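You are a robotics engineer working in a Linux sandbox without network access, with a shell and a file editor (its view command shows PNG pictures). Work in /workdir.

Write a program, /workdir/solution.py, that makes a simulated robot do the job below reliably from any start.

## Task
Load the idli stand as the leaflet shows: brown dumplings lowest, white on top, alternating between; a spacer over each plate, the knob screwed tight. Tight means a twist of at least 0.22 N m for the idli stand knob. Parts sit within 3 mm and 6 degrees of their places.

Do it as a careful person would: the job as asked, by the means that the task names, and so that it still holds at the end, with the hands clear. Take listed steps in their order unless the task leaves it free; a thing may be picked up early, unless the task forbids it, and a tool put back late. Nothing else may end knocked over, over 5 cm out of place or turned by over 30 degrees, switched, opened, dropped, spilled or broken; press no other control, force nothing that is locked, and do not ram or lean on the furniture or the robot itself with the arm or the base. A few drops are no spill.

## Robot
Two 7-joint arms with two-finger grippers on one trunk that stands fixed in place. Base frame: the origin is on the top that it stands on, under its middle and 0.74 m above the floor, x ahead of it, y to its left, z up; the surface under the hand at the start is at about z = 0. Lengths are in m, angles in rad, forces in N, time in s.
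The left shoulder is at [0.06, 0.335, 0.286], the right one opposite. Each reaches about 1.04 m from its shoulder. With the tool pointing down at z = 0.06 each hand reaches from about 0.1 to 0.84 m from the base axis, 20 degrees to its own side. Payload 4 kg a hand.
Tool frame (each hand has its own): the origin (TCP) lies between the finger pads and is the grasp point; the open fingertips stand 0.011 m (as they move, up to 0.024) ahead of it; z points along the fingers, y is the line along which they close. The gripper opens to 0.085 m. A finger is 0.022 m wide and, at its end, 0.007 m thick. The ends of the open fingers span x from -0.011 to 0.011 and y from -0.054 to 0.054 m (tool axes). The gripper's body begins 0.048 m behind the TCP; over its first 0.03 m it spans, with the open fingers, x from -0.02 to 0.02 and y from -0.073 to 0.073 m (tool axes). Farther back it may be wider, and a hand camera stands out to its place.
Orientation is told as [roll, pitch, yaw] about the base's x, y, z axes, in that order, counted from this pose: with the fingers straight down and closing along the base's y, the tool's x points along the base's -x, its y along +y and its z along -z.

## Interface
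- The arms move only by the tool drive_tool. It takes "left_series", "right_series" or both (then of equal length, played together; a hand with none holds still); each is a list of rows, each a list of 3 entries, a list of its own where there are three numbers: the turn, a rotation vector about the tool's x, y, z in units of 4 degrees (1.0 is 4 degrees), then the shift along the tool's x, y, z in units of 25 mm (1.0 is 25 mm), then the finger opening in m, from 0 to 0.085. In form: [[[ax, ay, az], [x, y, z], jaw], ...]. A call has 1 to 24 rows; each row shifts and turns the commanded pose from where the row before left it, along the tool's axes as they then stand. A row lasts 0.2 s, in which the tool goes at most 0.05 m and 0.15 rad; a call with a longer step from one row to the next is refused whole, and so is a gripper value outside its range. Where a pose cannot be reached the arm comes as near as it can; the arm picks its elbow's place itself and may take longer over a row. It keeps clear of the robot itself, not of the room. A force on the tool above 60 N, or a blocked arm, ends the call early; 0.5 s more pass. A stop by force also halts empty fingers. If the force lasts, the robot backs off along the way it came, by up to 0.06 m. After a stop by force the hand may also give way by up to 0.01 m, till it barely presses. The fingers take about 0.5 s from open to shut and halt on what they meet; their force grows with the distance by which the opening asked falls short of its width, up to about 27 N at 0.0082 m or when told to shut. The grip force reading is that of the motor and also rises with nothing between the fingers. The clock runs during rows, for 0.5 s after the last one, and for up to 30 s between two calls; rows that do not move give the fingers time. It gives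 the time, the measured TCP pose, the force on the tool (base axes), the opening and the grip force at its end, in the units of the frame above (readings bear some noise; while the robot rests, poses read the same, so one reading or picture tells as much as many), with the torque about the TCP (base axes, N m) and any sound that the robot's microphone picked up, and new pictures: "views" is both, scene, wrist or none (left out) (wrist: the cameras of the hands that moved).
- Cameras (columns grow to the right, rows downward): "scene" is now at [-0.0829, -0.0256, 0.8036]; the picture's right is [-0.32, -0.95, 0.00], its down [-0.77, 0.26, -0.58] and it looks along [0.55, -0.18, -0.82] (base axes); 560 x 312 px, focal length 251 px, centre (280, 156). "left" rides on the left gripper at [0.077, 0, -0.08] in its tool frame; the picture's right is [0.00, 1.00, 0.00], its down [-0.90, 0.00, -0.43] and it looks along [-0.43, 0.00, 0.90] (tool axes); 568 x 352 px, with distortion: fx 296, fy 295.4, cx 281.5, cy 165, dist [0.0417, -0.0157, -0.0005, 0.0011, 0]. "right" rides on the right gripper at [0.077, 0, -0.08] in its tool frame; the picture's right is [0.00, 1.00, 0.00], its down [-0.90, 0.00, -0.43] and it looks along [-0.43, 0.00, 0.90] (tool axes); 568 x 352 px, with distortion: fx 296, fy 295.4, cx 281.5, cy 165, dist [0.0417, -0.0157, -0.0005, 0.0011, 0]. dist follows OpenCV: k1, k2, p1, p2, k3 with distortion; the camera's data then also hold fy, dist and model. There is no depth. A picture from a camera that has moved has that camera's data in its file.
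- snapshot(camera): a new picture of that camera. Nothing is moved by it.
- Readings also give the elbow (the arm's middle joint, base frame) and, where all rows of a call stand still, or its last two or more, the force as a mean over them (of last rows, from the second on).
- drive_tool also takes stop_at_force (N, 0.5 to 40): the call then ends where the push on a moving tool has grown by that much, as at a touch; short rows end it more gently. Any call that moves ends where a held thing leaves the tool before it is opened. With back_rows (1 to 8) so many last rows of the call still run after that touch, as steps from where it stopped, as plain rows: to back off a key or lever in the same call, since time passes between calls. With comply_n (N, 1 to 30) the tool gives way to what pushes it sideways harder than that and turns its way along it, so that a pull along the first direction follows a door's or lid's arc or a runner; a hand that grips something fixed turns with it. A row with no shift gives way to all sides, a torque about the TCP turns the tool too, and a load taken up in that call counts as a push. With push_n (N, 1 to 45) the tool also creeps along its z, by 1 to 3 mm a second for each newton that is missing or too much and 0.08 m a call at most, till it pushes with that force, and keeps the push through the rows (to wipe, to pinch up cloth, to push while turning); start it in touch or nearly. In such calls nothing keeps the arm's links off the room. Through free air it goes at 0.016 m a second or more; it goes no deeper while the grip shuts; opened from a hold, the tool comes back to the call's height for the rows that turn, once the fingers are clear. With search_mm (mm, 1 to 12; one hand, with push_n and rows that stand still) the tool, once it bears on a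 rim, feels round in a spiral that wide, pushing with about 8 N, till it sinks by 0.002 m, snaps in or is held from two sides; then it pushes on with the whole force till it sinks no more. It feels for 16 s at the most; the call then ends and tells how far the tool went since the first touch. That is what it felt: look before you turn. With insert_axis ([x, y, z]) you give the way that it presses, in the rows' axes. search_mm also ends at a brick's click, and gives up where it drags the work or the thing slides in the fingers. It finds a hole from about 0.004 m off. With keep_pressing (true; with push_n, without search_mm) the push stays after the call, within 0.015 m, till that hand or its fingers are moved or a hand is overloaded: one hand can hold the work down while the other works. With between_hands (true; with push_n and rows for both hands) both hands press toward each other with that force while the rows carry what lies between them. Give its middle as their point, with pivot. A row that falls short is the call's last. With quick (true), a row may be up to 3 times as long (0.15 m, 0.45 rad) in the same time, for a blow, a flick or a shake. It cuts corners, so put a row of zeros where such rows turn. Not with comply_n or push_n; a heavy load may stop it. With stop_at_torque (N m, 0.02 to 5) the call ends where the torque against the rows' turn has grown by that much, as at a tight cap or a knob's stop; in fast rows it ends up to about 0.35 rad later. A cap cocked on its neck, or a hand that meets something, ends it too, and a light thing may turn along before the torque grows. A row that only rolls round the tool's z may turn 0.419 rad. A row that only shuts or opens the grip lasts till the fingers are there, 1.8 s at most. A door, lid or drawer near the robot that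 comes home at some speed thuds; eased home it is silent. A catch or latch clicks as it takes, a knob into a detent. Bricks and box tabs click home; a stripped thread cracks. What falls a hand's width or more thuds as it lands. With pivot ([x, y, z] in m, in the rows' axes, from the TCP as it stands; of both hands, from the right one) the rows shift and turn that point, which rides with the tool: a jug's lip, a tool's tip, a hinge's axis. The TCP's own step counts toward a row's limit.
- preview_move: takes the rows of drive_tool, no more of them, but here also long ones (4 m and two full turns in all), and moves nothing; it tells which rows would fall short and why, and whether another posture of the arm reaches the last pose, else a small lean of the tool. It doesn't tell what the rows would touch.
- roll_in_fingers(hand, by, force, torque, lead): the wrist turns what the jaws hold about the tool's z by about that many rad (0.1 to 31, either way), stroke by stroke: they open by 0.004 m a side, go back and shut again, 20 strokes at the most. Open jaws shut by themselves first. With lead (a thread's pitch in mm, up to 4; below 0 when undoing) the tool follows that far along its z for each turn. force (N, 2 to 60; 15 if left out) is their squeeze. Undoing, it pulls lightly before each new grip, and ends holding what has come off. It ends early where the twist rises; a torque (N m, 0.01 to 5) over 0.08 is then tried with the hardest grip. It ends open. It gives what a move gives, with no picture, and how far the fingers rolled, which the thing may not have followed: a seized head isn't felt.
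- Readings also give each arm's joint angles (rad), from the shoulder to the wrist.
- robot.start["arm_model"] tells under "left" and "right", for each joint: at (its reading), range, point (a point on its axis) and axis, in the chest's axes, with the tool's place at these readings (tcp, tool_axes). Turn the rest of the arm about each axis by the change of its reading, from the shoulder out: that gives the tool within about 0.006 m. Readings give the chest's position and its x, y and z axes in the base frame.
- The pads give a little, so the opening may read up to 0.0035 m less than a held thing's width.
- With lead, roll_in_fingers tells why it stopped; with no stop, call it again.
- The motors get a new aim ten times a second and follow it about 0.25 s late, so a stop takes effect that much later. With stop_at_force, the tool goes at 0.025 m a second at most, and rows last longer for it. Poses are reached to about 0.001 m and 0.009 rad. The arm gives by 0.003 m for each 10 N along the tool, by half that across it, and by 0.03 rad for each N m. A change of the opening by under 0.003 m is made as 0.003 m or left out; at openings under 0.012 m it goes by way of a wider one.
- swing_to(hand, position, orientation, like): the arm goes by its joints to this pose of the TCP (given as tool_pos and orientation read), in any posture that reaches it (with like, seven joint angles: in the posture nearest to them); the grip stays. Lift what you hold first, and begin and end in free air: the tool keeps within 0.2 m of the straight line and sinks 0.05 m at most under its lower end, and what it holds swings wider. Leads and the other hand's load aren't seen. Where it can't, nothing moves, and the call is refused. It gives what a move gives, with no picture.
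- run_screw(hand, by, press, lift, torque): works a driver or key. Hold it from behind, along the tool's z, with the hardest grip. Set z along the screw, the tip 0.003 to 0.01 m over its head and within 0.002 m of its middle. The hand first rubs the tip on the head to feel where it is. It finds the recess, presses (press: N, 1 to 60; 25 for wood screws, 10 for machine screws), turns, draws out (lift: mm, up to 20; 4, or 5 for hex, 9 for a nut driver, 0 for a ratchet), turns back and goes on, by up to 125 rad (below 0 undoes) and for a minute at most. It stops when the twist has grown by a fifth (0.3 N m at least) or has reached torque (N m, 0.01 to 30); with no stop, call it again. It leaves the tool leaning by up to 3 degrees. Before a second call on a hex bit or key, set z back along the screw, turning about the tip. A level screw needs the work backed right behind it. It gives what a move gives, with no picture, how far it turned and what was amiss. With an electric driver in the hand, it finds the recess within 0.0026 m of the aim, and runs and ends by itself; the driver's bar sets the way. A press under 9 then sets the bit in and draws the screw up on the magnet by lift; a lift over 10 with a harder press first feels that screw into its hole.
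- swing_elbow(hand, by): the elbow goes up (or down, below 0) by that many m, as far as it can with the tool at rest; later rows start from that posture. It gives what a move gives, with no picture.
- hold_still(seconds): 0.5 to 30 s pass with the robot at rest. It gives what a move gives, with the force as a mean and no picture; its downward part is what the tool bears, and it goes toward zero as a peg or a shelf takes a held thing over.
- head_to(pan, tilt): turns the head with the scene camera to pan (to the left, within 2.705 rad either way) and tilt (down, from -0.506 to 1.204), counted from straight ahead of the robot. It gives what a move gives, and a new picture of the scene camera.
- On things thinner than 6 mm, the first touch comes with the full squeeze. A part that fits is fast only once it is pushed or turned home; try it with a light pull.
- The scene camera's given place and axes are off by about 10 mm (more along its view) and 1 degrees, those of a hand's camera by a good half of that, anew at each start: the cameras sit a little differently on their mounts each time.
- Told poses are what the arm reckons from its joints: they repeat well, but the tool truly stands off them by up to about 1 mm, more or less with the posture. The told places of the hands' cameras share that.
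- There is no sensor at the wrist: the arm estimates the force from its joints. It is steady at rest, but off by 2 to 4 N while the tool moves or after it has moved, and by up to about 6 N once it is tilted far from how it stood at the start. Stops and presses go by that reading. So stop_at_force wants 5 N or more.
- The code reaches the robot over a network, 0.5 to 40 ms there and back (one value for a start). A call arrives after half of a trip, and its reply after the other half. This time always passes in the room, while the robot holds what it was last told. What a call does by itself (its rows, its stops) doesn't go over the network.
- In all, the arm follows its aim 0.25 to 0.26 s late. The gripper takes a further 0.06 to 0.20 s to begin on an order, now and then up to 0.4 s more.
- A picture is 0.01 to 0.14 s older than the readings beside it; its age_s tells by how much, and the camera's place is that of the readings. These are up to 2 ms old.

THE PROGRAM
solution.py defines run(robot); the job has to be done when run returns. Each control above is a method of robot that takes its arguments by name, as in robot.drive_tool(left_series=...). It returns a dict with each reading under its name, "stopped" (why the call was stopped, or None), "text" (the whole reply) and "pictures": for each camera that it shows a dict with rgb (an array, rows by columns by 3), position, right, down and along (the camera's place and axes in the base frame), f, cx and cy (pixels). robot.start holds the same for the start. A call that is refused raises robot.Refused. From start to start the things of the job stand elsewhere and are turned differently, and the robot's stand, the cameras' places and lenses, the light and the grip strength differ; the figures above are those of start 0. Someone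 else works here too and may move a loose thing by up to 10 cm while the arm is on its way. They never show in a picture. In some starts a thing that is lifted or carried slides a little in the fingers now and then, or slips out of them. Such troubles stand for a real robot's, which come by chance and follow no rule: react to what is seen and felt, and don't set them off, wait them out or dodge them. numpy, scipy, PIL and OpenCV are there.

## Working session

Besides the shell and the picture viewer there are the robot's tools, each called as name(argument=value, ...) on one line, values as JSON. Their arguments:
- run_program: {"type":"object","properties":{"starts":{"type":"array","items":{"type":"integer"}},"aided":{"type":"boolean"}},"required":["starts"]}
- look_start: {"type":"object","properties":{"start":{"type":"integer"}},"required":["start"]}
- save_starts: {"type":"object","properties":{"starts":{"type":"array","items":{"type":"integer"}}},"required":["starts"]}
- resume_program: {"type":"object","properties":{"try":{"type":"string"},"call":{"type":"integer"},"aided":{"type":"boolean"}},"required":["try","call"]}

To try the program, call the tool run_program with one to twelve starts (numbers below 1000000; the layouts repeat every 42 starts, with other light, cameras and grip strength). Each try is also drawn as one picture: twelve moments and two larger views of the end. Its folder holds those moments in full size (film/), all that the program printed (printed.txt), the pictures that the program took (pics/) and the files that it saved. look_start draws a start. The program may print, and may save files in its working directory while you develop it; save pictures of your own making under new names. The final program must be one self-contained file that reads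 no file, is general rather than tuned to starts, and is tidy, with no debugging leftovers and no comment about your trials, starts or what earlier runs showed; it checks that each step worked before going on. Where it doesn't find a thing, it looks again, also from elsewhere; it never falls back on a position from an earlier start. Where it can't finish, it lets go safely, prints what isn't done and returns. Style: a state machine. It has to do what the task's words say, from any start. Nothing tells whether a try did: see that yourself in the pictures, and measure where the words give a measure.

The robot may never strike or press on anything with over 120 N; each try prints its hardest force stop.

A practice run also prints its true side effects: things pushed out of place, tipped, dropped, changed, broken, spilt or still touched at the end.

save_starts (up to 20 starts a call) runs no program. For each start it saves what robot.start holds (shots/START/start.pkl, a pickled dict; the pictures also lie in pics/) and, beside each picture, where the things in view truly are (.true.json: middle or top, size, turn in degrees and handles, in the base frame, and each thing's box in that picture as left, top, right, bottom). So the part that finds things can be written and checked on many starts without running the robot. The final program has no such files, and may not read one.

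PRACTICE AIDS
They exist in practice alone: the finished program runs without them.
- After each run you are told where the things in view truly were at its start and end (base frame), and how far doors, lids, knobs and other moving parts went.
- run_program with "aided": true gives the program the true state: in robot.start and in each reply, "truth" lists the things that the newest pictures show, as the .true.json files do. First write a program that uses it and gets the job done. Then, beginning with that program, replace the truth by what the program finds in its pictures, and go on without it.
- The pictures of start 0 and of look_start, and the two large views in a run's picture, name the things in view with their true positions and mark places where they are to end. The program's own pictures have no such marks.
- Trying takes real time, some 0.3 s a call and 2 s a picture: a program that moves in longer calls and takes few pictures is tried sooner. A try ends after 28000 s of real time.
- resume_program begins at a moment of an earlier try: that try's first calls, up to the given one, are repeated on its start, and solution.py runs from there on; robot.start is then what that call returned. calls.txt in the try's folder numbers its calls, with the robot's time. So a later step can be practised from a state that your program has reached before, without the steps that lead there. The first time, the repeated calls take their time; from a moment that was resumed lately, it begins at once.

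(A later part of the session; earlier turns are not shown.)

```bash
cd /workdir; cat src/h_world.py
```

```text
# ---------------------------------------------------------------- what stands where

HEADINGS = np.arange(36) * 10 * DEG
TRUNK_FOOT, TRUNK_NECK = (0.0, 0.0, 0.056, 0.05), (0.0, 0.0, 0.046, 0.10)
TRUNK_BRACKET = Patch(np.array([-0.028, 0.0, 0.0]), 0.0, np.array([0.208, 0.064]))
BRACKET_BOTTOM, BRACKET_TOP = 0.08, 0.114
MAST_AT, MAST_SLOPE, MAST_RADIUS = 0.031, -0.258, 0.026     # its middle is at x = MAST_AT + MAST_SLOPE * z
HEAD = (-0.11, 0.0, 0.80, 0.14)
CAMERA = np.array([0.077, 0.0, -0.08])
BETWEEN_FINGERS = turn(1, -21 * DEG) @ UP       # lines of sight in the tool frame
PAST_LOAD = [turn(1, -9 * DEG) @ turn(0, side * 30 * DEG) @ UP for side in (-1, 1)]
PLUMB_WAY = 0.03                                # so much of the way down to a part is always plumb
TIPPING = (-42 * DEG, 66 * DEG)                 # the widest leans near the table
SUPPLY = {PLATE: 3, SPACER: 3, KNOB: 1, BROWN: 6, WHITE: 6}


def opposite(side):
    return SIDES[1 - SIDES.index(side)]


@dataclass
class Transfer:
    """One way to take a part and put it somewhere else."""
    cost: float
    side: str
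    part: Thing
    goal: Thing
    pick_heading: float
    pick_lean: float
    place_lean: float
    pick_joints: np.ndarray
    place_joints: np.ndarray


class World:
    """The program's picture of the table, and the planning that rests on it."""

    def __init__(self, arms):
        self.arms = arms
        self.table = self.leaflet = self.tray = self.stand = None
        self.loose = []         # parts that lie about
        self.stack = []         # parts that are on the stand
        self.parked = {}        # side: joint angles at which that arm waits
        self.fallen = False     # whether a part may have fallen
        self.mirages = []       # what looked like a fallen part, and was none

    def things(self):
        return self.loose + self.stack + ([self.stand] if self.stand else [])

    def mounted(self):
        """The stand and all that is on it, in its place or not."""
        return [self.stand, *self.stack, *filter(self.on_stand, self.loose)] if self.stand else []

    def top(self):
        """The highest plate on the stand, or the bare stand."""
        return next((part for part in reversed(self.mounted()) if part.kind is PLATE), self.stand)

    def lacking(self, kind):
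        return SUPPLY[kind] - sum(part.kind is kind for part in self.loose + self.stack)

    def on_stand(self, part):
        return part.kind is not STAND and part.bottom > 0.015

    def plate_under(self, part):
        """The plate that a small part lies on or over, or None."""
        plates = [plate for plate in [self.top()] + self.loose if plate and plate.kind is PLATE and part.kind.rests]
        return next((plate for plate in plates
                     if gap(part.middle, plate.at) < PLATE.radius - 0.006 and part.middle[2] > plate.at[2]), None)

    def overhung(self, part):
        """Whether a part lies so close to the stand that it could not be lifted past the plates."""
        return (self.top().kind is PLATE and part is not self.stand and not self.on_stand(part)
                and gap(part.middle, self.stand.at) < PLATE.radius + part.kind.radius)

    def ground(self, point):
        """The height of the table or the tray at a point."""
        return TRAY_FLOOR if point is not None and self.tray and self.tray.inset(point) > 0 else 0.0

    def floor(self, part):
        """The height of what a fallen part would lie on."""
        plate = self.plate_under(part)
        if plate is None:
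            return self.ground(part.middle)
        in_well = min(gap(part.middle, well_of(plate, index)) for index in range(4)) < 0.012
        return plate.at[2] + (WELL_FLOOR if in_well else PLATE_FACE)

    def deck(self, part):
        """The height that the fingers stay above beside a part."""
        if part.kind is STAND:
            return max(other.at[2] + other.kind.height for other in self.mounted()) + 0.0015
        plate = self.plate_under(part)
        return (plate.at[2] + PLATE_FACE if plate else part.bottom) + 0.0025

    # ------------------------------------------------------------ keeping up to date

    def follow_stand(self, view, new_plate=None, slack=0.0):
        """Finds the stand, its top plate or one just put on; the stack follows a shift of more than `slack`."""
        top = new_plate or self.top()
        if top is None:
            sighting = next((s for s in spot(view, STAND, lambda _: 0.0) if self.table.inset(s.thing.at) > 0), None)
            self.stand = sighting and sighting.thing
            return sighting
        sighting = find_near(view, top, STACKED if top.kind is PLATE else STANDING, lambda s: in_place(s, top),
                             [part for part in self.loose if part.kind is PLATE and not self.on_stand(part)])
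        if sighting is None:
            return None
        if gap(sighting.thing.at, top.at) >= (slack if view.trusted and sighting.shown > 0.5 else 0.012):
            self.shift_stand(top.at, sighting.thing.at,
                             sighting.thing.yaw - top.yaw if sighting.holes and not new_plate else 0.0)
        return sighting

    def shift_stand(self, old, new, angle=0.0):
        """Takes the stand and all that is on it from one point to another, turning it about that point."""
        old, new, spin = at_height(old, 0), at_height(new, 0), turn(2, angle)
        for part in self.mounted():
            part.at, part.axes = new + spin @ (part.at - old), spin @ part.axes

    def observe(self, view):
        """Brings everything up to date with a picture taken by an empty hand."""
        x, y = self.leaflet.size / 2 + 0.004
        view.cover(self.leaflet.world([(a, b, z) for a in np.linspace(-x, x, 9) for b, z in (
            (-y, 0), (y, 0), (LEAFLET_LEAN / 2 - y, LEAFLET_HEIGHT / 2), (LEAFLET_LEAN - y, LEAFLET_HEIGHT))]))
        sighting = self.follow_stand(view)
        if self.stand:
            cover_rod(view, self.stand)
            if sighting and self.top().kind is PLATE:
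                self.find_fallen(view, self.top())
            for part in self.stack + [self.stand]:
                view.cover(part.place(part.skin(24)))
        missed = [part for part in self.loose if not self.refit(view, part) and plainly_shows(view, part)]
        for kind, count in SUPPLY.items():
            if sum(part.kind is kind for part in self.stack) < count:
                self.loose += [Thing(kind, s.thing.at, s.thing.axes, self.fallen and bool(kind.rests))
                               for s in spot(view, kind, self.ground)
                               if (kind is PLATE or s.shown > 0.7 and not self.plate_under(s.thing))
                               and self.is_new(view, s.thing)]
        for part in missed:
            part.credit -= 1
            if part.credit < 0 or self.lacking(part.kind) < 0:
                self.loose.remove(part)
        self.find_fallen(view)

    def refit(self, view, part):
        """Corrects a loose part's place by a picture; False if the picture does not bear it out."""
        if self.on_stand(part) or part.upset or not view.shows(view.project(part.middle)):
            return True
        sighting = fit(view, part, reach=0.005 if view.trusted else 0.012)
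        if confirmed(sighting):
            part.credit = min(part.credit + 1, 2)
            if view.trusted and sighting.shown > 0.55:
                part.at, part.axes = sighting.thing.at, sighting.thing.axes
        return confirmed(sighting)

    def is_new(self, view, part):
        """Whether a part seen fairly from above is none of the known things, and lies where a part can lie."""
        known = self.loose + [other for other in self.mirages if other.kind is part.kind]
        if self.on_stand(part):
            known += [other for other in self.stack if other.at[2] >= self.top().at[2]]
        on_rim = part.kind is BROWN and not self.on_stand(part) and -0.009 < self.tray.inset(part.middle) < 0.013
        return (self.table.inset(part.at) > 0 and gap(part.at, TRUNK_FOOT) > TRUNK_FOOT[2] + 0.01 and not on_rim
                and gap(view.origin, part.at) < 1.5 * (view.origin - part.at) @ UP
                and all(gap(part.middle, other.middle) > 0.024 for other in known))

    def find_fallen(self, view, plate=None):
        """Notes missing parts however they lie: on the given plate of the stand, or else round the stand."""
        for kind in SUPPLY:
            if not (self.fallen and kind.rests and self.lacking(kind) > 0):
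                continue
            z = plate.at[2] + WELL_FLOOR if plate else 0.0
            wells = [view.project(well_of(plate, index) + kind.waist * UP) for index in range(4 if plate else 0)]
            for pixel in blobs(view, kind, z) + [pixel for pixel in wells if coloured_like(view, kind, pixel, z)]:
                floor = self.floor(resting(kind, view.onto([pixel], z + kind.waist)[0], z))
                guess = resting(kind, view.onto([pixel], floor + kind.waist)[0], floor)
                part = abs(floor - z) < 0.015 and self.is_new(view, guess) and attitude([view], guess)
                if part and self.is_new(view, part):
                    self.loose.append(Thing(kind, at_height(part.middle, floor), doubt=True))

    # ------------------------------------------------------------ obstacles

    def obstacles(self, other_arm=None, without=()):
        """Everything but the given things; `other_arm` is the (side, joints) of the resting arm."""
        found = Obstacles()
        found.posts += [TRUNK_FOOT, TRUNK_NECK]
        found.balls.append(HEAD)
        found.add_box(TRUNK_BRACKET, BRACKET_TOP, 0.0, bottom=BRACKET_BOTTOM)
        found.add_solid(Patch(np.zeros(3), 0.0, np.zeros(2)), [
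            (normal, (MAST_AT, 0, 0)) for normal in ((1, 0, -MAST_SLOPE), (-1, 0, MAST_SLOPE), (0, 1, 0), (0, -1, 0))],
            MAST_RADIUS)
        shoulders = self.table.local([arm.shoulder for arm in self.arms.values()])
        for normal, edge in (((0, 1, 0), self.table.size[1] / 2 - 0.01), ((1, 0, 0), self.table.size[0] / 2 + 0.02),
                             ((-1, 0, 0), self.table.size[0] / 2 + 0.02)):
            wall = np.multiply(normal, max(edge, (shoulders @ normal).max() + 0.11))
            found.add_solid(self.table, [(np.negative(normal), wall)], 0.0)
        found.add_box(self.leaflet, LEAFLET_HEIGHT, 0.006 if self.stand else 0.025, LEAFLET_LEAN)
        if self.stand is None:
            found.add_box(self.table, ROD_TOP, 0.0)
        if self.tray:
            found.add_box(self.tray, TRAY_FLOOR, 0.0)
            for axis in (0, 1):
                for sign in (-1, 1):
                    size, middle = self.tray.size.copy(), np.zeros(3)
                    size[axis], middle[axis] = 0.008, sign * (size[axis] / 2 - 0.004)
                    found.add_box(Patch(self.tray.world(middle), self.tray.heading, size), TRAY_RIM, 0.0)
        for thing in self.things():
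            if thing not in without:
                found.posts += thing.posts()
        if other_arm:
            arm = self.arms[other_arm[0]]
            found.posts += own_column(arm)
            position, axes, elbow, wrist = arm.forward(other_arm[1])
            coarse = np.array([(0.01, 0, z, 0.085) for z in (-0.04, -0.11, -0.18, -0.25)])
            found.balls += list(np.vstack([arm.link_balls(elbow, wrist), carried(coarse, position, axes)])
                                + [0, 0, 0, 0.02])
        return found

    def around(self, side, without=()):
        """The obstacles for one arm while the other one is parked."""
        other = opposite(side)
        return self.obstacles((other, self.parked[other]), without)

    def choose_parking(self):
        """Folds each arm high over its base, turned as far outward as the walls allow."""
        obstacles = self.obstacles()
        for side, arm in self.arms.items():
            outward = np.sign(arm.shoulder[1]) * np.arange(-0.3, 1.21, 0.1)
            joints = np.array([(pan, lift, 0, 1.55 - lift, 0, 1.6, 0)
                               for pan in outward for lift in (-0.15, 0.05, -0.35)]) * arm.sign
            room = arm_clearance(arm, obstacles, joints, hand_balls(0.085))
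            away = joints[:, 0] * arm.sign[0] * np.sign(arm.shoulder[1])
            self.parked[side] = joints[np.argmax(np.minimum(room, 0.08) + 0.02 * away - 0.01 * joints[:, 1])]

    def free_spots(self, part, near, count):
        """Some places with room for this part, the nearest to a point first; for a dumpling, the tray's first."""
        points = level_grid(near, 0.6, 0.025).reshape(-1, 3)
        radius = part.kind.radius + 0.05
        obstacles = self.obstacles(without=[part])
        obstacles.posts += [post for arm in self.arms.values() for post in own_column(arm)]
        obstacles.posts.append((*self.stand.at[:2], PLATE.radius + 0.06, ROD_TOP))
        rims = points[:, None] + np.vstack([ring(radius - 0.01, 0.012, 16), ring(radius / 2, 0.012, 8)])
        free = obstacles.clearance(np.concatenate([rims, np.full(rims.shape[:2] + (1,), 0.01)], -1)) > 0
        free &= self.table.inset(points) > radius + 0.03
        others = np.array([thing.middle for thing in self.things() if thing is not part])
        on_tray = (self.tray.inset(points) > 0.035) & (part.kind in DUMPLINGS) & (
            np.linalg.norm((points[:, None] - others)[..., :2], axis=-1).min(1) > 0.055)
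        points[on_tray, 2] = TRAY_FLOOR
        order = np.argsort(np.linalg.norm(points - at_height(near, 0), axis=1) - on_tray)
        spots = []
        for point in points[order[(free | on_tray)[order]]]:
            if len(spots) < count and all(gap(point, other) > 0.06 for other in spots):
                spots.append(point)
        return spots

    # ------------------------------------------------------------ planning

    def viewpoints(self, side, point, distance, leans, sight=BETWEEN_FINGERS, balls=None):
        """(cost, joints) of the postures from which a hand's camera has a point on a given line of sight."""
        options, obstacles = [], self.around(side)
        for lean in np.multiply(leans, DEG):
            axes = tool_axes(HEADINGS, lean)
            positions = point - axes @ (CAMERA + distance * sight)
            rated = postures(self.arms[side], obstacles, positions[:, None], axes,
                             hand_balls(0.085) if balls is None else balls, room=0.025)
            slant = np.arccos(np.clip(-UP @ axes[0] @ sight, -1, 1))
            options += [(cost + 2 * slant, joints) for cost, joints
                        in zip(rated.cost.ravel(), rated.joints.reshape(-1, 7)) if np.isfinite(cost)]
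        return options

    def in_sight(self, side, joints, part):
        """Whether nothing stands between a part and a hand's camera in this posture."""
        position, axes = self.arms[side].forward(joints)[:2]
        line = np.linspace(part.middle, position + axes @ CAMERA, 20)[3:]
        return self.obstacles(without=[part]).clearance(np.c_[line, np.full(len(line), 0.008)]) > 0

    def hover(self, part):
        """From the grip on a part to where the hand stands first: above it, and clear of the trunk's bracket."""
        if self.on_stand(part):
            return max(ROD_TOP + 0.025 - part.at[2], 0.07) * UP
        return 0.09 * UP + 0.05 * flat(bearing((0, 0), part.at)) * (TRUNK_BRACKET.inset(part.at) > -0.045)

    def grip(self, part, heading, lean):
        """Where the TCP goes to hold a part: a toppled one by its middle, and clear of what it lies on."""
        kind = part.kind
        if part.upset:
            point = part.middle - tool_axes(heading, lean)[..., 2] * (fingertip(kind.width) - 0.3 * kind.radius)
        else:
            point = part.at + grip_offset(kind, heading, lean)
        point[..., 2] = np.maximum(point[..., 2], self.deck(part) + finger_drop(kind, lean))
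        return point

    def approaches(self, side, part, lean, headings, obstacles):
        """Rates the ways down to the grip on a part."""
        rises = np.vstack([np.zeros(3), np.linspace(PLUMB_WAY * UP, self.hover(part), 4)])
        return postures(self.arms[side], obstacles, self.grip(part, headings, lean)[:, None] + rises,
                        tool_axes(headings, lean), hand_balls(part.kind.clear))

    def keyed(self, goal):
        """Whether it matters how the part is turned at this goal."""
        return goal.kind is PLATE and self.on_stand(goal) and goal.at[2] > COLLAR_TOP + TIER / 2

    def has_room_at(self, point):
        """Whether the stand, as far as it is loaded, could be put at this point."""
        radius = PLATE.radius if self.stack else STAND.radius
        return (self.tray.inset(point) < -STAND.radius - 0.006 and self.leaflet.inset(point) < -PLATE.radius
                and self.table.inset(point) > PLATE.radius
                and all(gap(point, part.middle) > radius + part.kind.radius + 0.004 for part in self.loose))

    def can_build_at(self, point, ease=4.0):
        """Whether a hand could stand plumb over a stand at this point, to screw the knob on."""
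        knob = Thing(KNOB, at_height(point, ROD_TOP))
        return any(self.approaches(side, knob, 0.0, HEADINGS[::3], self.around(side, self.mounted())).cost.min() < ease
                   for side in SIDES)

    def stays_in_reach(self, part):
        """Whether a part could still be taken with all plates on the stand."""
        if gap(part.at, self.stand.at) > 0.17:
            return True
        for side in SIDES:
            obstacles = self.around(side, [part])
            obstacles.posts.append((*self.stand.at[:2], PLATE.radius, ROD_TOP - 0.015))
            for lean in np.multiply(part.kind.leans[:1 if part.kind is KNOB else 4], DEG):
                if self.approaches(side, part, lean, HEADINGS, obstacles).cost.min() < 3:
                    return True
        return False

    def transfers(self, part, goal, joints, without=()):
        """The ways to bring a part to a goal, the best first; `joints` is how the arms stand."""
        if self.overhung(part):
            return []
        options = []
        shift = goal.yaw - part.yaw if self.keyed(goal) else 0.0
        leans = (0,) if part.kind is KNOB and self.on_stand(goal) else part.kind.leans
        for side in SIDES:
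            obstacles = self.around(side, [part, *without])
            for rank, lean in enumerate(np.multiply(leans, DEG)):
                if options and 0.25 * rank > min(option.cost for option in options):
                    break
                pick = self.approaches(side, part, lean, HEADINGS, obstacles)
                if not np.isfinite(pick.cost).any():
                    continue
                place = self.approaches(side, goal, lean, HEADINGS + shift, obstacles)
                first, second = pick.joints.reshape(-1, 7), place.joints.reshape(-1, 7)
                total = (0.25 * rank + pick.cost.reshape(-1, 1) + place.cost.reshape(1, -1)
                         + 0.1 * travel_cost(first, joints[side])[:, None]
                         + 0.3 * travel_cost(first[:, None], second[None]))
                total = finite(total)
                steps = np.arange(len(first)) // 2
                if self.keyed(goal):
                    total[(steps[:, None] - steps) % (len(HEADINGS) // 4) != 0] = np.inf
                for i in np.argsort(total.min(1))[:3]:
                    j = total[i].argmin()
                    if np.isfinite(total[i, j]):
                        options.append(Transfer(total[i, j], side, part, goal, HEADINGS[steps[i]],
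                                                lean, lean, first[i], second[j]))
        return sorted(options, key=attrgetter("cost"))

    def turnings(self, part, joints):
        """The ways to put a toppled part on a free spot, the best first.

        Where the fingers can shut across its axis, the wrist tips it toward upright on the way.
        """
        if self.overhung(part):
            return []
        options, pointing = [], bearing((0, 0), part.axes[:, 2])
        goals = [Thing(part.kind, point, doubt=True) for point in self.free_spots(part, part.middle, 14)]
        skews = np.array([0, -15, 15, -35, 35, -55, 55, -72, 72, 90]) * DEG
        tips = part.tilt * ((np.abs(skews) < 40 * DEG) | (part.tilt > 150 * DEG))
        for side in SIDES:
            obstacles, picks = self.around(side, [part]), []
            for way, lean in product((1, -1), np.linspace(*TIPPING, 10)):
                headings = pointing + skews + np.pi * (way < 0)
                rated = self.approaches(side, part, lean, headings, obstacles)
                after = np.clip(lean + way * tips, *TIPPING)
                costs = rated.cost + (4 * np.maximum(part.tilt - np.abs(after - lean) - 10 * DEG, 0)
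                                      + 3 * np.sin(part.tilt) * np.abs(skews))[:, None]
                i, flip = np.unravel_index(costs.argmin(), costs.shape)
                if np.isfinite(costs[i, flip]):
                    picks.append((costs[i, flip], headings[i], lean, after[i], rated.joints[i, flip]))
            for (cost, heading, lean, after, first), goal in product(sorted(picks, key=itemgetter(0))[:4], goals):
                rated = self.approaches(side, goal, after, HEADINGS[::2], obstacles)
                total = finite(rated.cost + 0.3 * travel_cost(rated.joints, first))
                if np.isfinite(total.min()):
                    whole = cost + total.min() + 0.1 * travel_cost(first, joints[side])
                    options.append(Transfer(whole, side, part, goal, heading, lean, after,
                                            first, rated.joints.reshape(-1, 7)[total.argmin()]))
        return sorted(options, key=attrgetter("cost"))


def cover_rod(view, stand):
    view.cover(stand.place(np.vstack([ring(ROD_RADIUS + 0.001, z, 12) for z in (COLLAR_TOP, ROD_TOP)])))


def plainly_shows(view, part):
    """Whether a picture would have to show the part if it were there."""
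    shown = view.shows(view.project(part.place(1.15 * part.skin(12)))).mean()
    return (view.scale_at(part.middle) > 650 and (view.origin - part.middle) @ UP > gap(view.origin, part.at)
            and shown > (0.7 if part.kind is PLATE else 0.9))
```

```bash
cd /workdir; cat src/k_rig.py; cat src/g_plan.py
```

```text
# ---------------------------------------------------------------- moving and looking

ARM_GIVE = 0.0006           # m by which the commanded pose leads the tool for each N of push
SOFT_HOLD = 0.45            # N of grip force that empty fingers at rest do not read
FIRM_HOLD = 1.2             # N of grip force that hold a dumpling however it lies
MOTOR_RUNS = 4.0            # N of grip force that moving fingers may read
STILL = (np.zeros(3), np.zeros(3))


class Trouble(Exception):
    """A step did not go as planned; the state machine looks again and tries anew."""


def finger_hulls(opening):
    """Corner points, in the tool frame, of convex pieces that cover the fingers in a picture."""
    tip, half = fingertip(opening), opening / 2
    pad = [(x, half + y, tip - z) for x in (-0.0115, 0.0115) for y in (-0.0005, 0.008) for z in (-0.0005, 0.04)]
    link = [(x, y, z) for x in (-0.015, 0.015) for y, z in (
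        (half + 0.002, tip - 0.022), (half + 0.016, tip - 0.018), (0.075, -0.055), (half + 0.002, -0.06))]
    return [np.array(piece) * (1, side, 1) for piece in (pad, link) for side in (-1, 1)]


class Hand:
    """One arm with its gripper and camera."""

    def __init__(self, rig, side):
        self.rig, self.side = rig, side
        self.arm = Arm(rig.robot.start, side)
        self.mount = None       # the correction of the camera's told pose, once measured
        self.load = None        # the part that it holds, in the tool frame
        self.opening = 0.085
        self.aim = self.pose

    def reading(self, name):
        return np.array(self.rig.state[f"{self.side}_{name}"], float)

    @property
    def pose(self):
        return self.reading("tool_pos"), axes_from_angles(self.reading("orientation"))

    @property
    def joints(self):
        return self.reading("joint angles")

    @property
    def width(self):
        return float(self.reading("width"))

    @property
    def bears(self):
        """The downward force on the tool."""
        return -self.reading("ft_force")[2]

    @property
    def held(self):
        """The part that it holds, in the base frame."""
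        return self.load.carried_to(*self.pose)

    def feels_load(self):
        """Whether the fingers press on something."""
        if self.load.kind in DUMPLINGS:
            return self.squeeze(self.opening)
        return self.width > 0.005 and self.reading("grasp_force") > 10

    def balls(self):
        return np.vstack([hand_balls(self.width)] + ([self.load.balls()] if self.load else []))

    def play(self, rows, **options):
        """Drives rows of (turn, shift) in tool axes; returns why they were stopped, or None."""
        series = [[np.divide(spin, 4 * DEG).tolist(), np.divide(shift, 0.025).tolist(), self.opening]
                  for spin, shift in rows]
        stopped = None
        while series and not stopped:
            stopped = self.rig.call("drive_tool", **{f"{self.side}_series": series[:24]}, **options)["stopped"]
            series = series[24:]
        if stopped and self.load and "left the tool" in stopped:
            self.aim = self.pose
            raise Trouble(f"the {self.load.kind.name} slipped")
        return stopped

    def move(self, position, axes=None, step=0.025, **options):
        """Goes straight to a pose. Returns why the move was stopped, or None."""
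        start, start_axes = self.aim
        axes = start_axes if axes is None else axes
        spin = rotation_vector(start_axes.T @ axes)
        count = max(1, int(np.ceil(max(np.linalg.norm(position - start) / step, np.linalg.norm(spin) / 0.1))))
        stopped = self.play([(spin / count, (position - start) / count @ start_axes @ rotation(spin * i / count))
                             for i in range(count)], **options)
        there = np.linalg.norm(self.pose[0] - position) < 0.004 and not stopped
        self.aim = (np.array(position), axes) if there else self.pose
        return stopped

    def rise(self, height, **options):
        return self.move(self.aim[0] + height * UP, **options)

    def reach(self, target, axes=None, point=np.zeros(3), within=0.0006, **options):
        """Brings a point of the tool frame to a target, and corrects what the readings show to be left."""
        axes = self.aim[1] if axes is None else axes
        stopped = self.move(target - axes @ point, axes, **options)
        for tolerance in (0.012, 0.006, 0.004):
            error = target - self.pose[0] - self.pose[1] @ point
            if stopped or np.linalg.norm(error) > tolerance:
                raise Trouble(f"the {self.side} hand did not get there ({stopped or 'it fell short'})")
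            if np.abs(error).max() < within:
                break
            stopped = self.move(self.aim[0] + 0.8 * error)

    def grip(self, opening):
        self.opening = float(opening)
        self.play([STILL] * 2)

    def squeeze(self, opening, least=SOFT_HOLD):
        """Closes on something soft and gives the fingers time to come to rest; whether they then feel it."""
        self.opening = opening
        forces = []
        for count in (8, 2, 2, 2, 2):
            forces = [] if self.play([STILL] * count) else forces + [self.reading("grasp_force")]
            if len(forces) > 1 and least < max(forces) and max(forces[-2:]) < MOTOR_RUNS:
                return True
        return len(forces) > 2 and min(forces) > least

    def close_in(self, openings, least):
        """Tries these openings on something soft, by steps that cannot crush it, till the fingers feel it."""
        for opening in openings:
            self.grip(0.041)
            self.grip(0.0375)
            if self.squeeze(opening, least):
                return True
        return False

    def roll(self, angle, step=0.4, **options):
        """Turns about the tool's z, with any push built up first. Returns whether a rising twist stopped it."""
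        count = int(np.ceil(abs(angle) / step))
        push = options.get("push_n", 0)
        still = [STILL] * (4 if push else 0)
        stopped = self.play(still + [(angle / count * UP, np.zeros(3)) for _ in range(count)], **options)
        position, axes = self.pose
        self.aim = (position if stopped else position + ARM_GIVE * push * axes[:, 2] if push else self.aim[0]), axes
        return bool(stopped) and "torque" in stopped

    def roll_left(self, direction):
        """How far the wrist can still roll that way (+1 or -1) about the tool's z."""
        ends = np.sort(self.arm.limits[6] * self.arm.sign[6] * direction)
        return ends[1] - 0.15 - self.joints[6] * self.arm.sign[6] * direction

    def press_down(self, force):
        self.play([STILL] * 4, push_n=force, insert_axis=(-UP @ self.pose[1]).tolist())
        self.aim = self.pose[0] - ARM_GIVE * force * UP, self.aim[1]

    def nudge_down(self, force):
        """Presses down for a moment, then eases off."""
        before = self.pose[0][2]
        self.press_down(force)
        if self.pose[0][2] < before - 0.003:
            self.aim = self.pose[0], self.aim[1]
        else:
            self.rise(ARM_GIVE * force)

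    def is_held_down(self, in_the_air):
        """Whether what the fingers hold resists a light pull; `in_the_air` is what the tool bears when it does not."""
        for _ in range(5):
            self.rise(0.003)
            if self.bears > in_the_air + 7:
                self.rise(-0.003)
                return True
        return False

    def swing(self, joints, splits=2):
        """Goes to a posture by the joints; in halves where the whole is refused."""
        position, axes = self.arm.forward(joints)[:2]
        try:
            reply = self.rig.call("swing_to", hand=self.side, position=position.tolist(),
                                  orientation=angles_from_axes(axes).tolist(), like=joints.tolist())
        except Trouble:
            if not splits:
                raise
            for stop in ((self.joints + joints) / 2, joints):
                self.swing(stop, splits - 1)
            return
        self.aim = position, axes
        if reply["stopped"] or np.linalg.norm(self.pose[0] - position) > 0.008:
            self.aim = self.pose
            raise Trouble(f"the {self.side} arm's swing was stopped ({reply['stopped']})")

    def look(self):
        view = self.close_up(self.rig.robot.snapshot(camera=self.side)["pictures"][self.side])
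        return self.rig.masked(view, self)

    def close_up(self, picture):
        """A picture of this hand's camera, in which only the fingers count as being in the way."""
        view, (position, axes) = View(picture, self.mount), self.pose
        for piece in finger_hulls(self.width):
            view.cover(position + piece @ axes.T)
        return view


class Rig:
    """The robot: its two hands, its head and its latest readings."""

    def __init__(self, robot):
        self.robot = robot
        self.state = robot.start
        self.hands = {side: Hand(self, side) for side in SIDES}

    def call(self, name, **arguments):
        try:
            self.state = getattr(self.robot, name)(**arguments)
        except self.robot.Refused as refusal:
            raise Trouble(f"{name} was refused ({refusal})") from None
        return self.state

    def masked(self, view, carrier=None):
        """Marks where the robot itself shows in a picture taken by a hand or by the head."""
        view.cover(np.vstack([ring(TRUNK_FOOT[2], z, 16) for z in (0, TRUNK_FOOT[3])]))
        view.cover(TRUNK_BRACKET.world([(*corner * TRUNK_BRACKET.size, z) for z in (TRUNK_FOOT[3], BRACKET_TOP)
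                                        for corner in np.array(list(product((-0.5, 0.5), repeat=2)))]))
        view.hide(np.array([(MAST_AT + MAST_SLOPE * z, 0, z, MAST_RADIUS) for z in np.arange(BRACKET_TOP, 0.7, 0.025)]))
        for hand in self.hands.values():
            view.hide(np.array([(*hand.arm.shoulder[:2], z, 0.05) for z in np.arange(0.02, 0.32, 0.04)]))
            if hand is not carrier:
                view.hide(hand.arm.balls(hand.joints, hand_balls(hand.width)))
        return view

    def look_from_head(self, pan, tilt):
        return self.masked(View(self.call("head_to", pan=pan, tilt=tilt)["pictures"]["scene"]))


# ---------------------------------------------------------------- obstacles and planning

LINK_PADDING = 0.015        # by how much the links' balls are wider than the links


class Obstacles:
    """The table's top, upright cylinders, convex solids and balls."""

    def __init__(self):
        self.posts, self.solids, self.balls = [], [], []

    def add_solid(self, patch, faces, margin):
        """A convex solid from (outward normal, point on the face) pairs in a patch's frame."""
        normals = np.array([np.divide(n, np.linalg.norm(n)) for n, _ in faces]) @ turn(2, patch.heading).T
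        points = patch.world([point for _, point in faces])
        self.solids.append((normals, (normals * points).sum(1) + margin))

    def add_box(self, patch, top, margin, lean=0.0, bottom=-1.0):
        """A box over a patch; its face on the -y side leans back by `lean` over its height."""
        x, y = patch.size / 2
        self.add_solid(patch, [((1, 0, 0), (x, 0, 0)), ((-1, 0, 0), (-x, 0, 0)),
                               ((0, 1, 0), (0, y, 0)), ((0, -top, lean), (0, -y, 0)),
                               ((0, 0, 1), (0, 0, top)), ((0, 0, -1), (0, 0, bottom))], margin)

    def clearance(self, balls, posts=()):
        """The least distance of any of the balls (..., n, 4) from the obstacles and further posts."""
        balls = np.asarray(balls, np.float32)
        x, y, z = balls[..., 0], balls[..., 1], balls[..., 2]
        least = z.copy()
        for px, py, radius, top in np.array(self.posts + list(posts), np.float32).reshape(-1, 4):
            aside, above = np.hypot(x - px, y - py) - radius, z - top
            outside = np.hypot(np.maximum(aside, 0), np.maximum(above, 0))
            least = np.minimum(least, outside + np.minimum(np.maximum(aside, above), 0))
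        for normals, offsets in self.solids:
            least = np.minimum(least, np.max([balls[..., :3] @ n - d for n, d in zip(normals, offsets)], 0))
        for bx, by, bz, radius in np.array(self.balls, np.float32).reshape(-1, 4):
            least = np.minimum(least, np.sqrt((x - bx) ** 2 + (y - by) ** 2 + (z - bz) ** 2) - radius)
        return np.nan_to_num((least - balls[..., 3]).min(-1), nan=-1.0)


def own_column(arm):
    """The arm's fixed lower part, which its hand has to keep off."""
    return [(*arm.shoulder[:2], 0.060, 0.20), (*arm.shoulder[:2], 0.066, arm.shoulder[2] + 0.06)]


def arm_clearance(arm, obstacles, joints, hand):
    position, axes, elbow, wrist = arm.forward(joints)
    return np.minimum(obstacles.clearance(arm.link_balls(elbow, wrist)) + LINK_PADDING,
                      obstacles.clearance(carried(hand, position, axes), own_column(arm)))


@dataclass
class Postures:
    """For each of some tool paths and each wrist branch, the best way for an arm to follow it."""
    cost: np.ndarray        # (paths, 2); inf where there is none
    joints: np.ndarray      # (paths, 2, 7) at the last point of the path


def postures(arm, obstacles, points, axes, hand, room=0.002):
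    """Rates straight tool paths, given as points (paths, n, 3) with fixed tool axes (paths, 3, 3)."""
    twists, flips = np.array([0, 0.35, -0.35, 0.7, -0.7, 1.1, -1.1]), np.array([1, -1])
    joints = arm.inverse(points[:, None, None], axes[:, None, None, None],
                         twists[:, None], flips[:, None, None])
    slack = arm.slack(joints).min(-1)
    with np.errstate(invalid="ignore"):
        jump = np.abs(np.diff(joints, axis=-2)).max((-1, -2), initial=0)
        fine = (slack > 0.1) & (jump < 0.8)
    cost = np.full(fine.shape, np.inf)
    paths = np.flatnonzero(fine.any((1, 2)))
    if len(paths):
        spare = np.full(len(points), -1.0)
        spare[paths] = obstacles.clearance(carried(hand, points[paths], axes[paths, None]),
                                           own_column(arm)).min(-1)
        fine &= (spare > room)[:, None, None]
        path, _, twist = np.nonzero(fine)
        good = joints[fine]
        links = obstacles.clearance(arm.link_balls(*arm.forward(good)[2:])).min(-1, initial=1)

        def short(value, enough):
            return np.maximum(0, 1 - value / enough) ** 2

        cost[fine] = np.where(links < 0.005, np.inf, (
            3 * short(slack[fine], 0.5) + 3 * short(good[..., 3].min(-1), 0.8)
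            + 2 * short(np.abs(good[..., 5]).min(-1), 0.45) + 3 * short(spare[path], 0.015)
            + 3 * short(np.pi - np.abs(good[..., 0]).max(-1), 1.4) + 2 * short(links, 0.06)
            + 0.4 * twists[twist] ** 2 + 0.5 * jump[fine]))
    best = cost.argmin(-1)[..., None]
    return Postures(np.take_along_axis(cost, best, -1)[..., 0],
                    np.take_along_axis(joints[..., -1, :], best[..., None], -2)[..., 0, :])


def finite(costs):
    """Costs in which those of impossible postures are infinite, rather than undefined."""
    return np.where(np.isnan(costs), np.inf, costs)


def travel_cost(a, b):
    """A measure for the swing between two sets of joint angles."""
    return np.sqrt((((a - b) * [1.5, 1.5, 1.2, 1.0, 0.7, 0.7, 0.4]) ** 2).sum(-1))


def joint_line(a, b, step=0.035):
    return np.linspace(a, b, 2 + int(travel_cost(a, b) / step))


def route(arm, obstacles, start, goal, hand, upright=None):
    """Joint angles to swing through from start to goal, or None.

    With `upright`, a direction in the tool frame, that direction is kept pointing roughly up.
    """
    ends = arm_clearance(arm, obstacles, np.array([start, goal]), hand)

    def passable(joints):
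        need = np.minimum(margin, np.minimum(ends[0] - 0.002 + 0.04 * travel_cost(joints, start),
                                             ends[1] - 0.002 + 0.04 * travel_cost(joints, goal)))
        fine = arm_clearance(arm, obstacles, joints, hand) > need
        return fine if upright is None else fine & ((arm.forward(joints)[1] @ upright)[:, 2] > np.cos(tilt))

    def joined(a, b):
        line = joint_line(a, b)[1:]
        return passable(line[::6]).all() and passable(line).all()

    def raised(joints):
        position, axes = arm.forward(joints)[:2]
        inward = np.r_[(arm.shoulder - position)[:2], 0]
        shifts = np.array([rise * UP + share * inward for rise in (0.06, 0.13, 0.22) for share in (0, 0.2, -0.2)])
        return arm.inverse(position + shifts, axes, joints[2] * arm.sign[2], np.sign(joints[5]))

    random = np.random.default_rng(0)
    for tilt, margin, count, spread in ((20 * DEG, 0.022, 150, 0.25), (45 * DEG, 0.018, 300, 0.5),
                                        (np.pi, 0.014, 500, 0.9)):
        if not passable(np.array([start, goal])).all():
            continue
        between = start + random.random((count, 1)) * (goal - start) + random.normal(0, spread, (count, 7))
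        nodes = np.vstack([raised(start), raised(goal), between])
        nodes = nodes[arm.slack(nodes) > 0.1]
        nodes = np.vstack([start, goal, nodes[passable(nodes)][:70]])
        lengths = travel_cost(nodes[:, None], nodes[None]) + 0.3
        checked = set()
        for _ in range(250):
            distance, before = dijkstra(lengths, indices=1, return_predecessors=True)
            if not np.isfinite(distance[0]):
                break
            path = [0]
            while path[-1] != 1:
                path.append(before[path[-1]])
            for a, b in zip(path, path[1:]):
                if (a, b) not in checked and not joined(nodes[a], nodes[b]):
                    lengths[a, b] = lengths[b, a] = np.inf
                    break
                checked.add((a, b))
            else:
                return [stop for a, b in zip(path, path[1:]) for stop in short_swings(arm, nodes[a], nodes[b])]
    return None


def short_swings(arm, a, b):
    """Splits a swing until the tool stays close to the straight line in each part."""
    path = arm.forward(np.linspace(a, b, 11))[0]
    stray = np.linalg.norm(path - np.linspace(path[0], path[-1], 11), axis=1).max()
    sag = min(path[0, 2], path[-1, 2]) - path[:, 2].min()
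    if stray < 0.11 and sag < 0.03 and np.abs(a - b).max() < 2.6:
        return [b]
    return short_swings(arm, a, (a + b) / 2) + short_swings(arm, (a + b) / 2, b)
```

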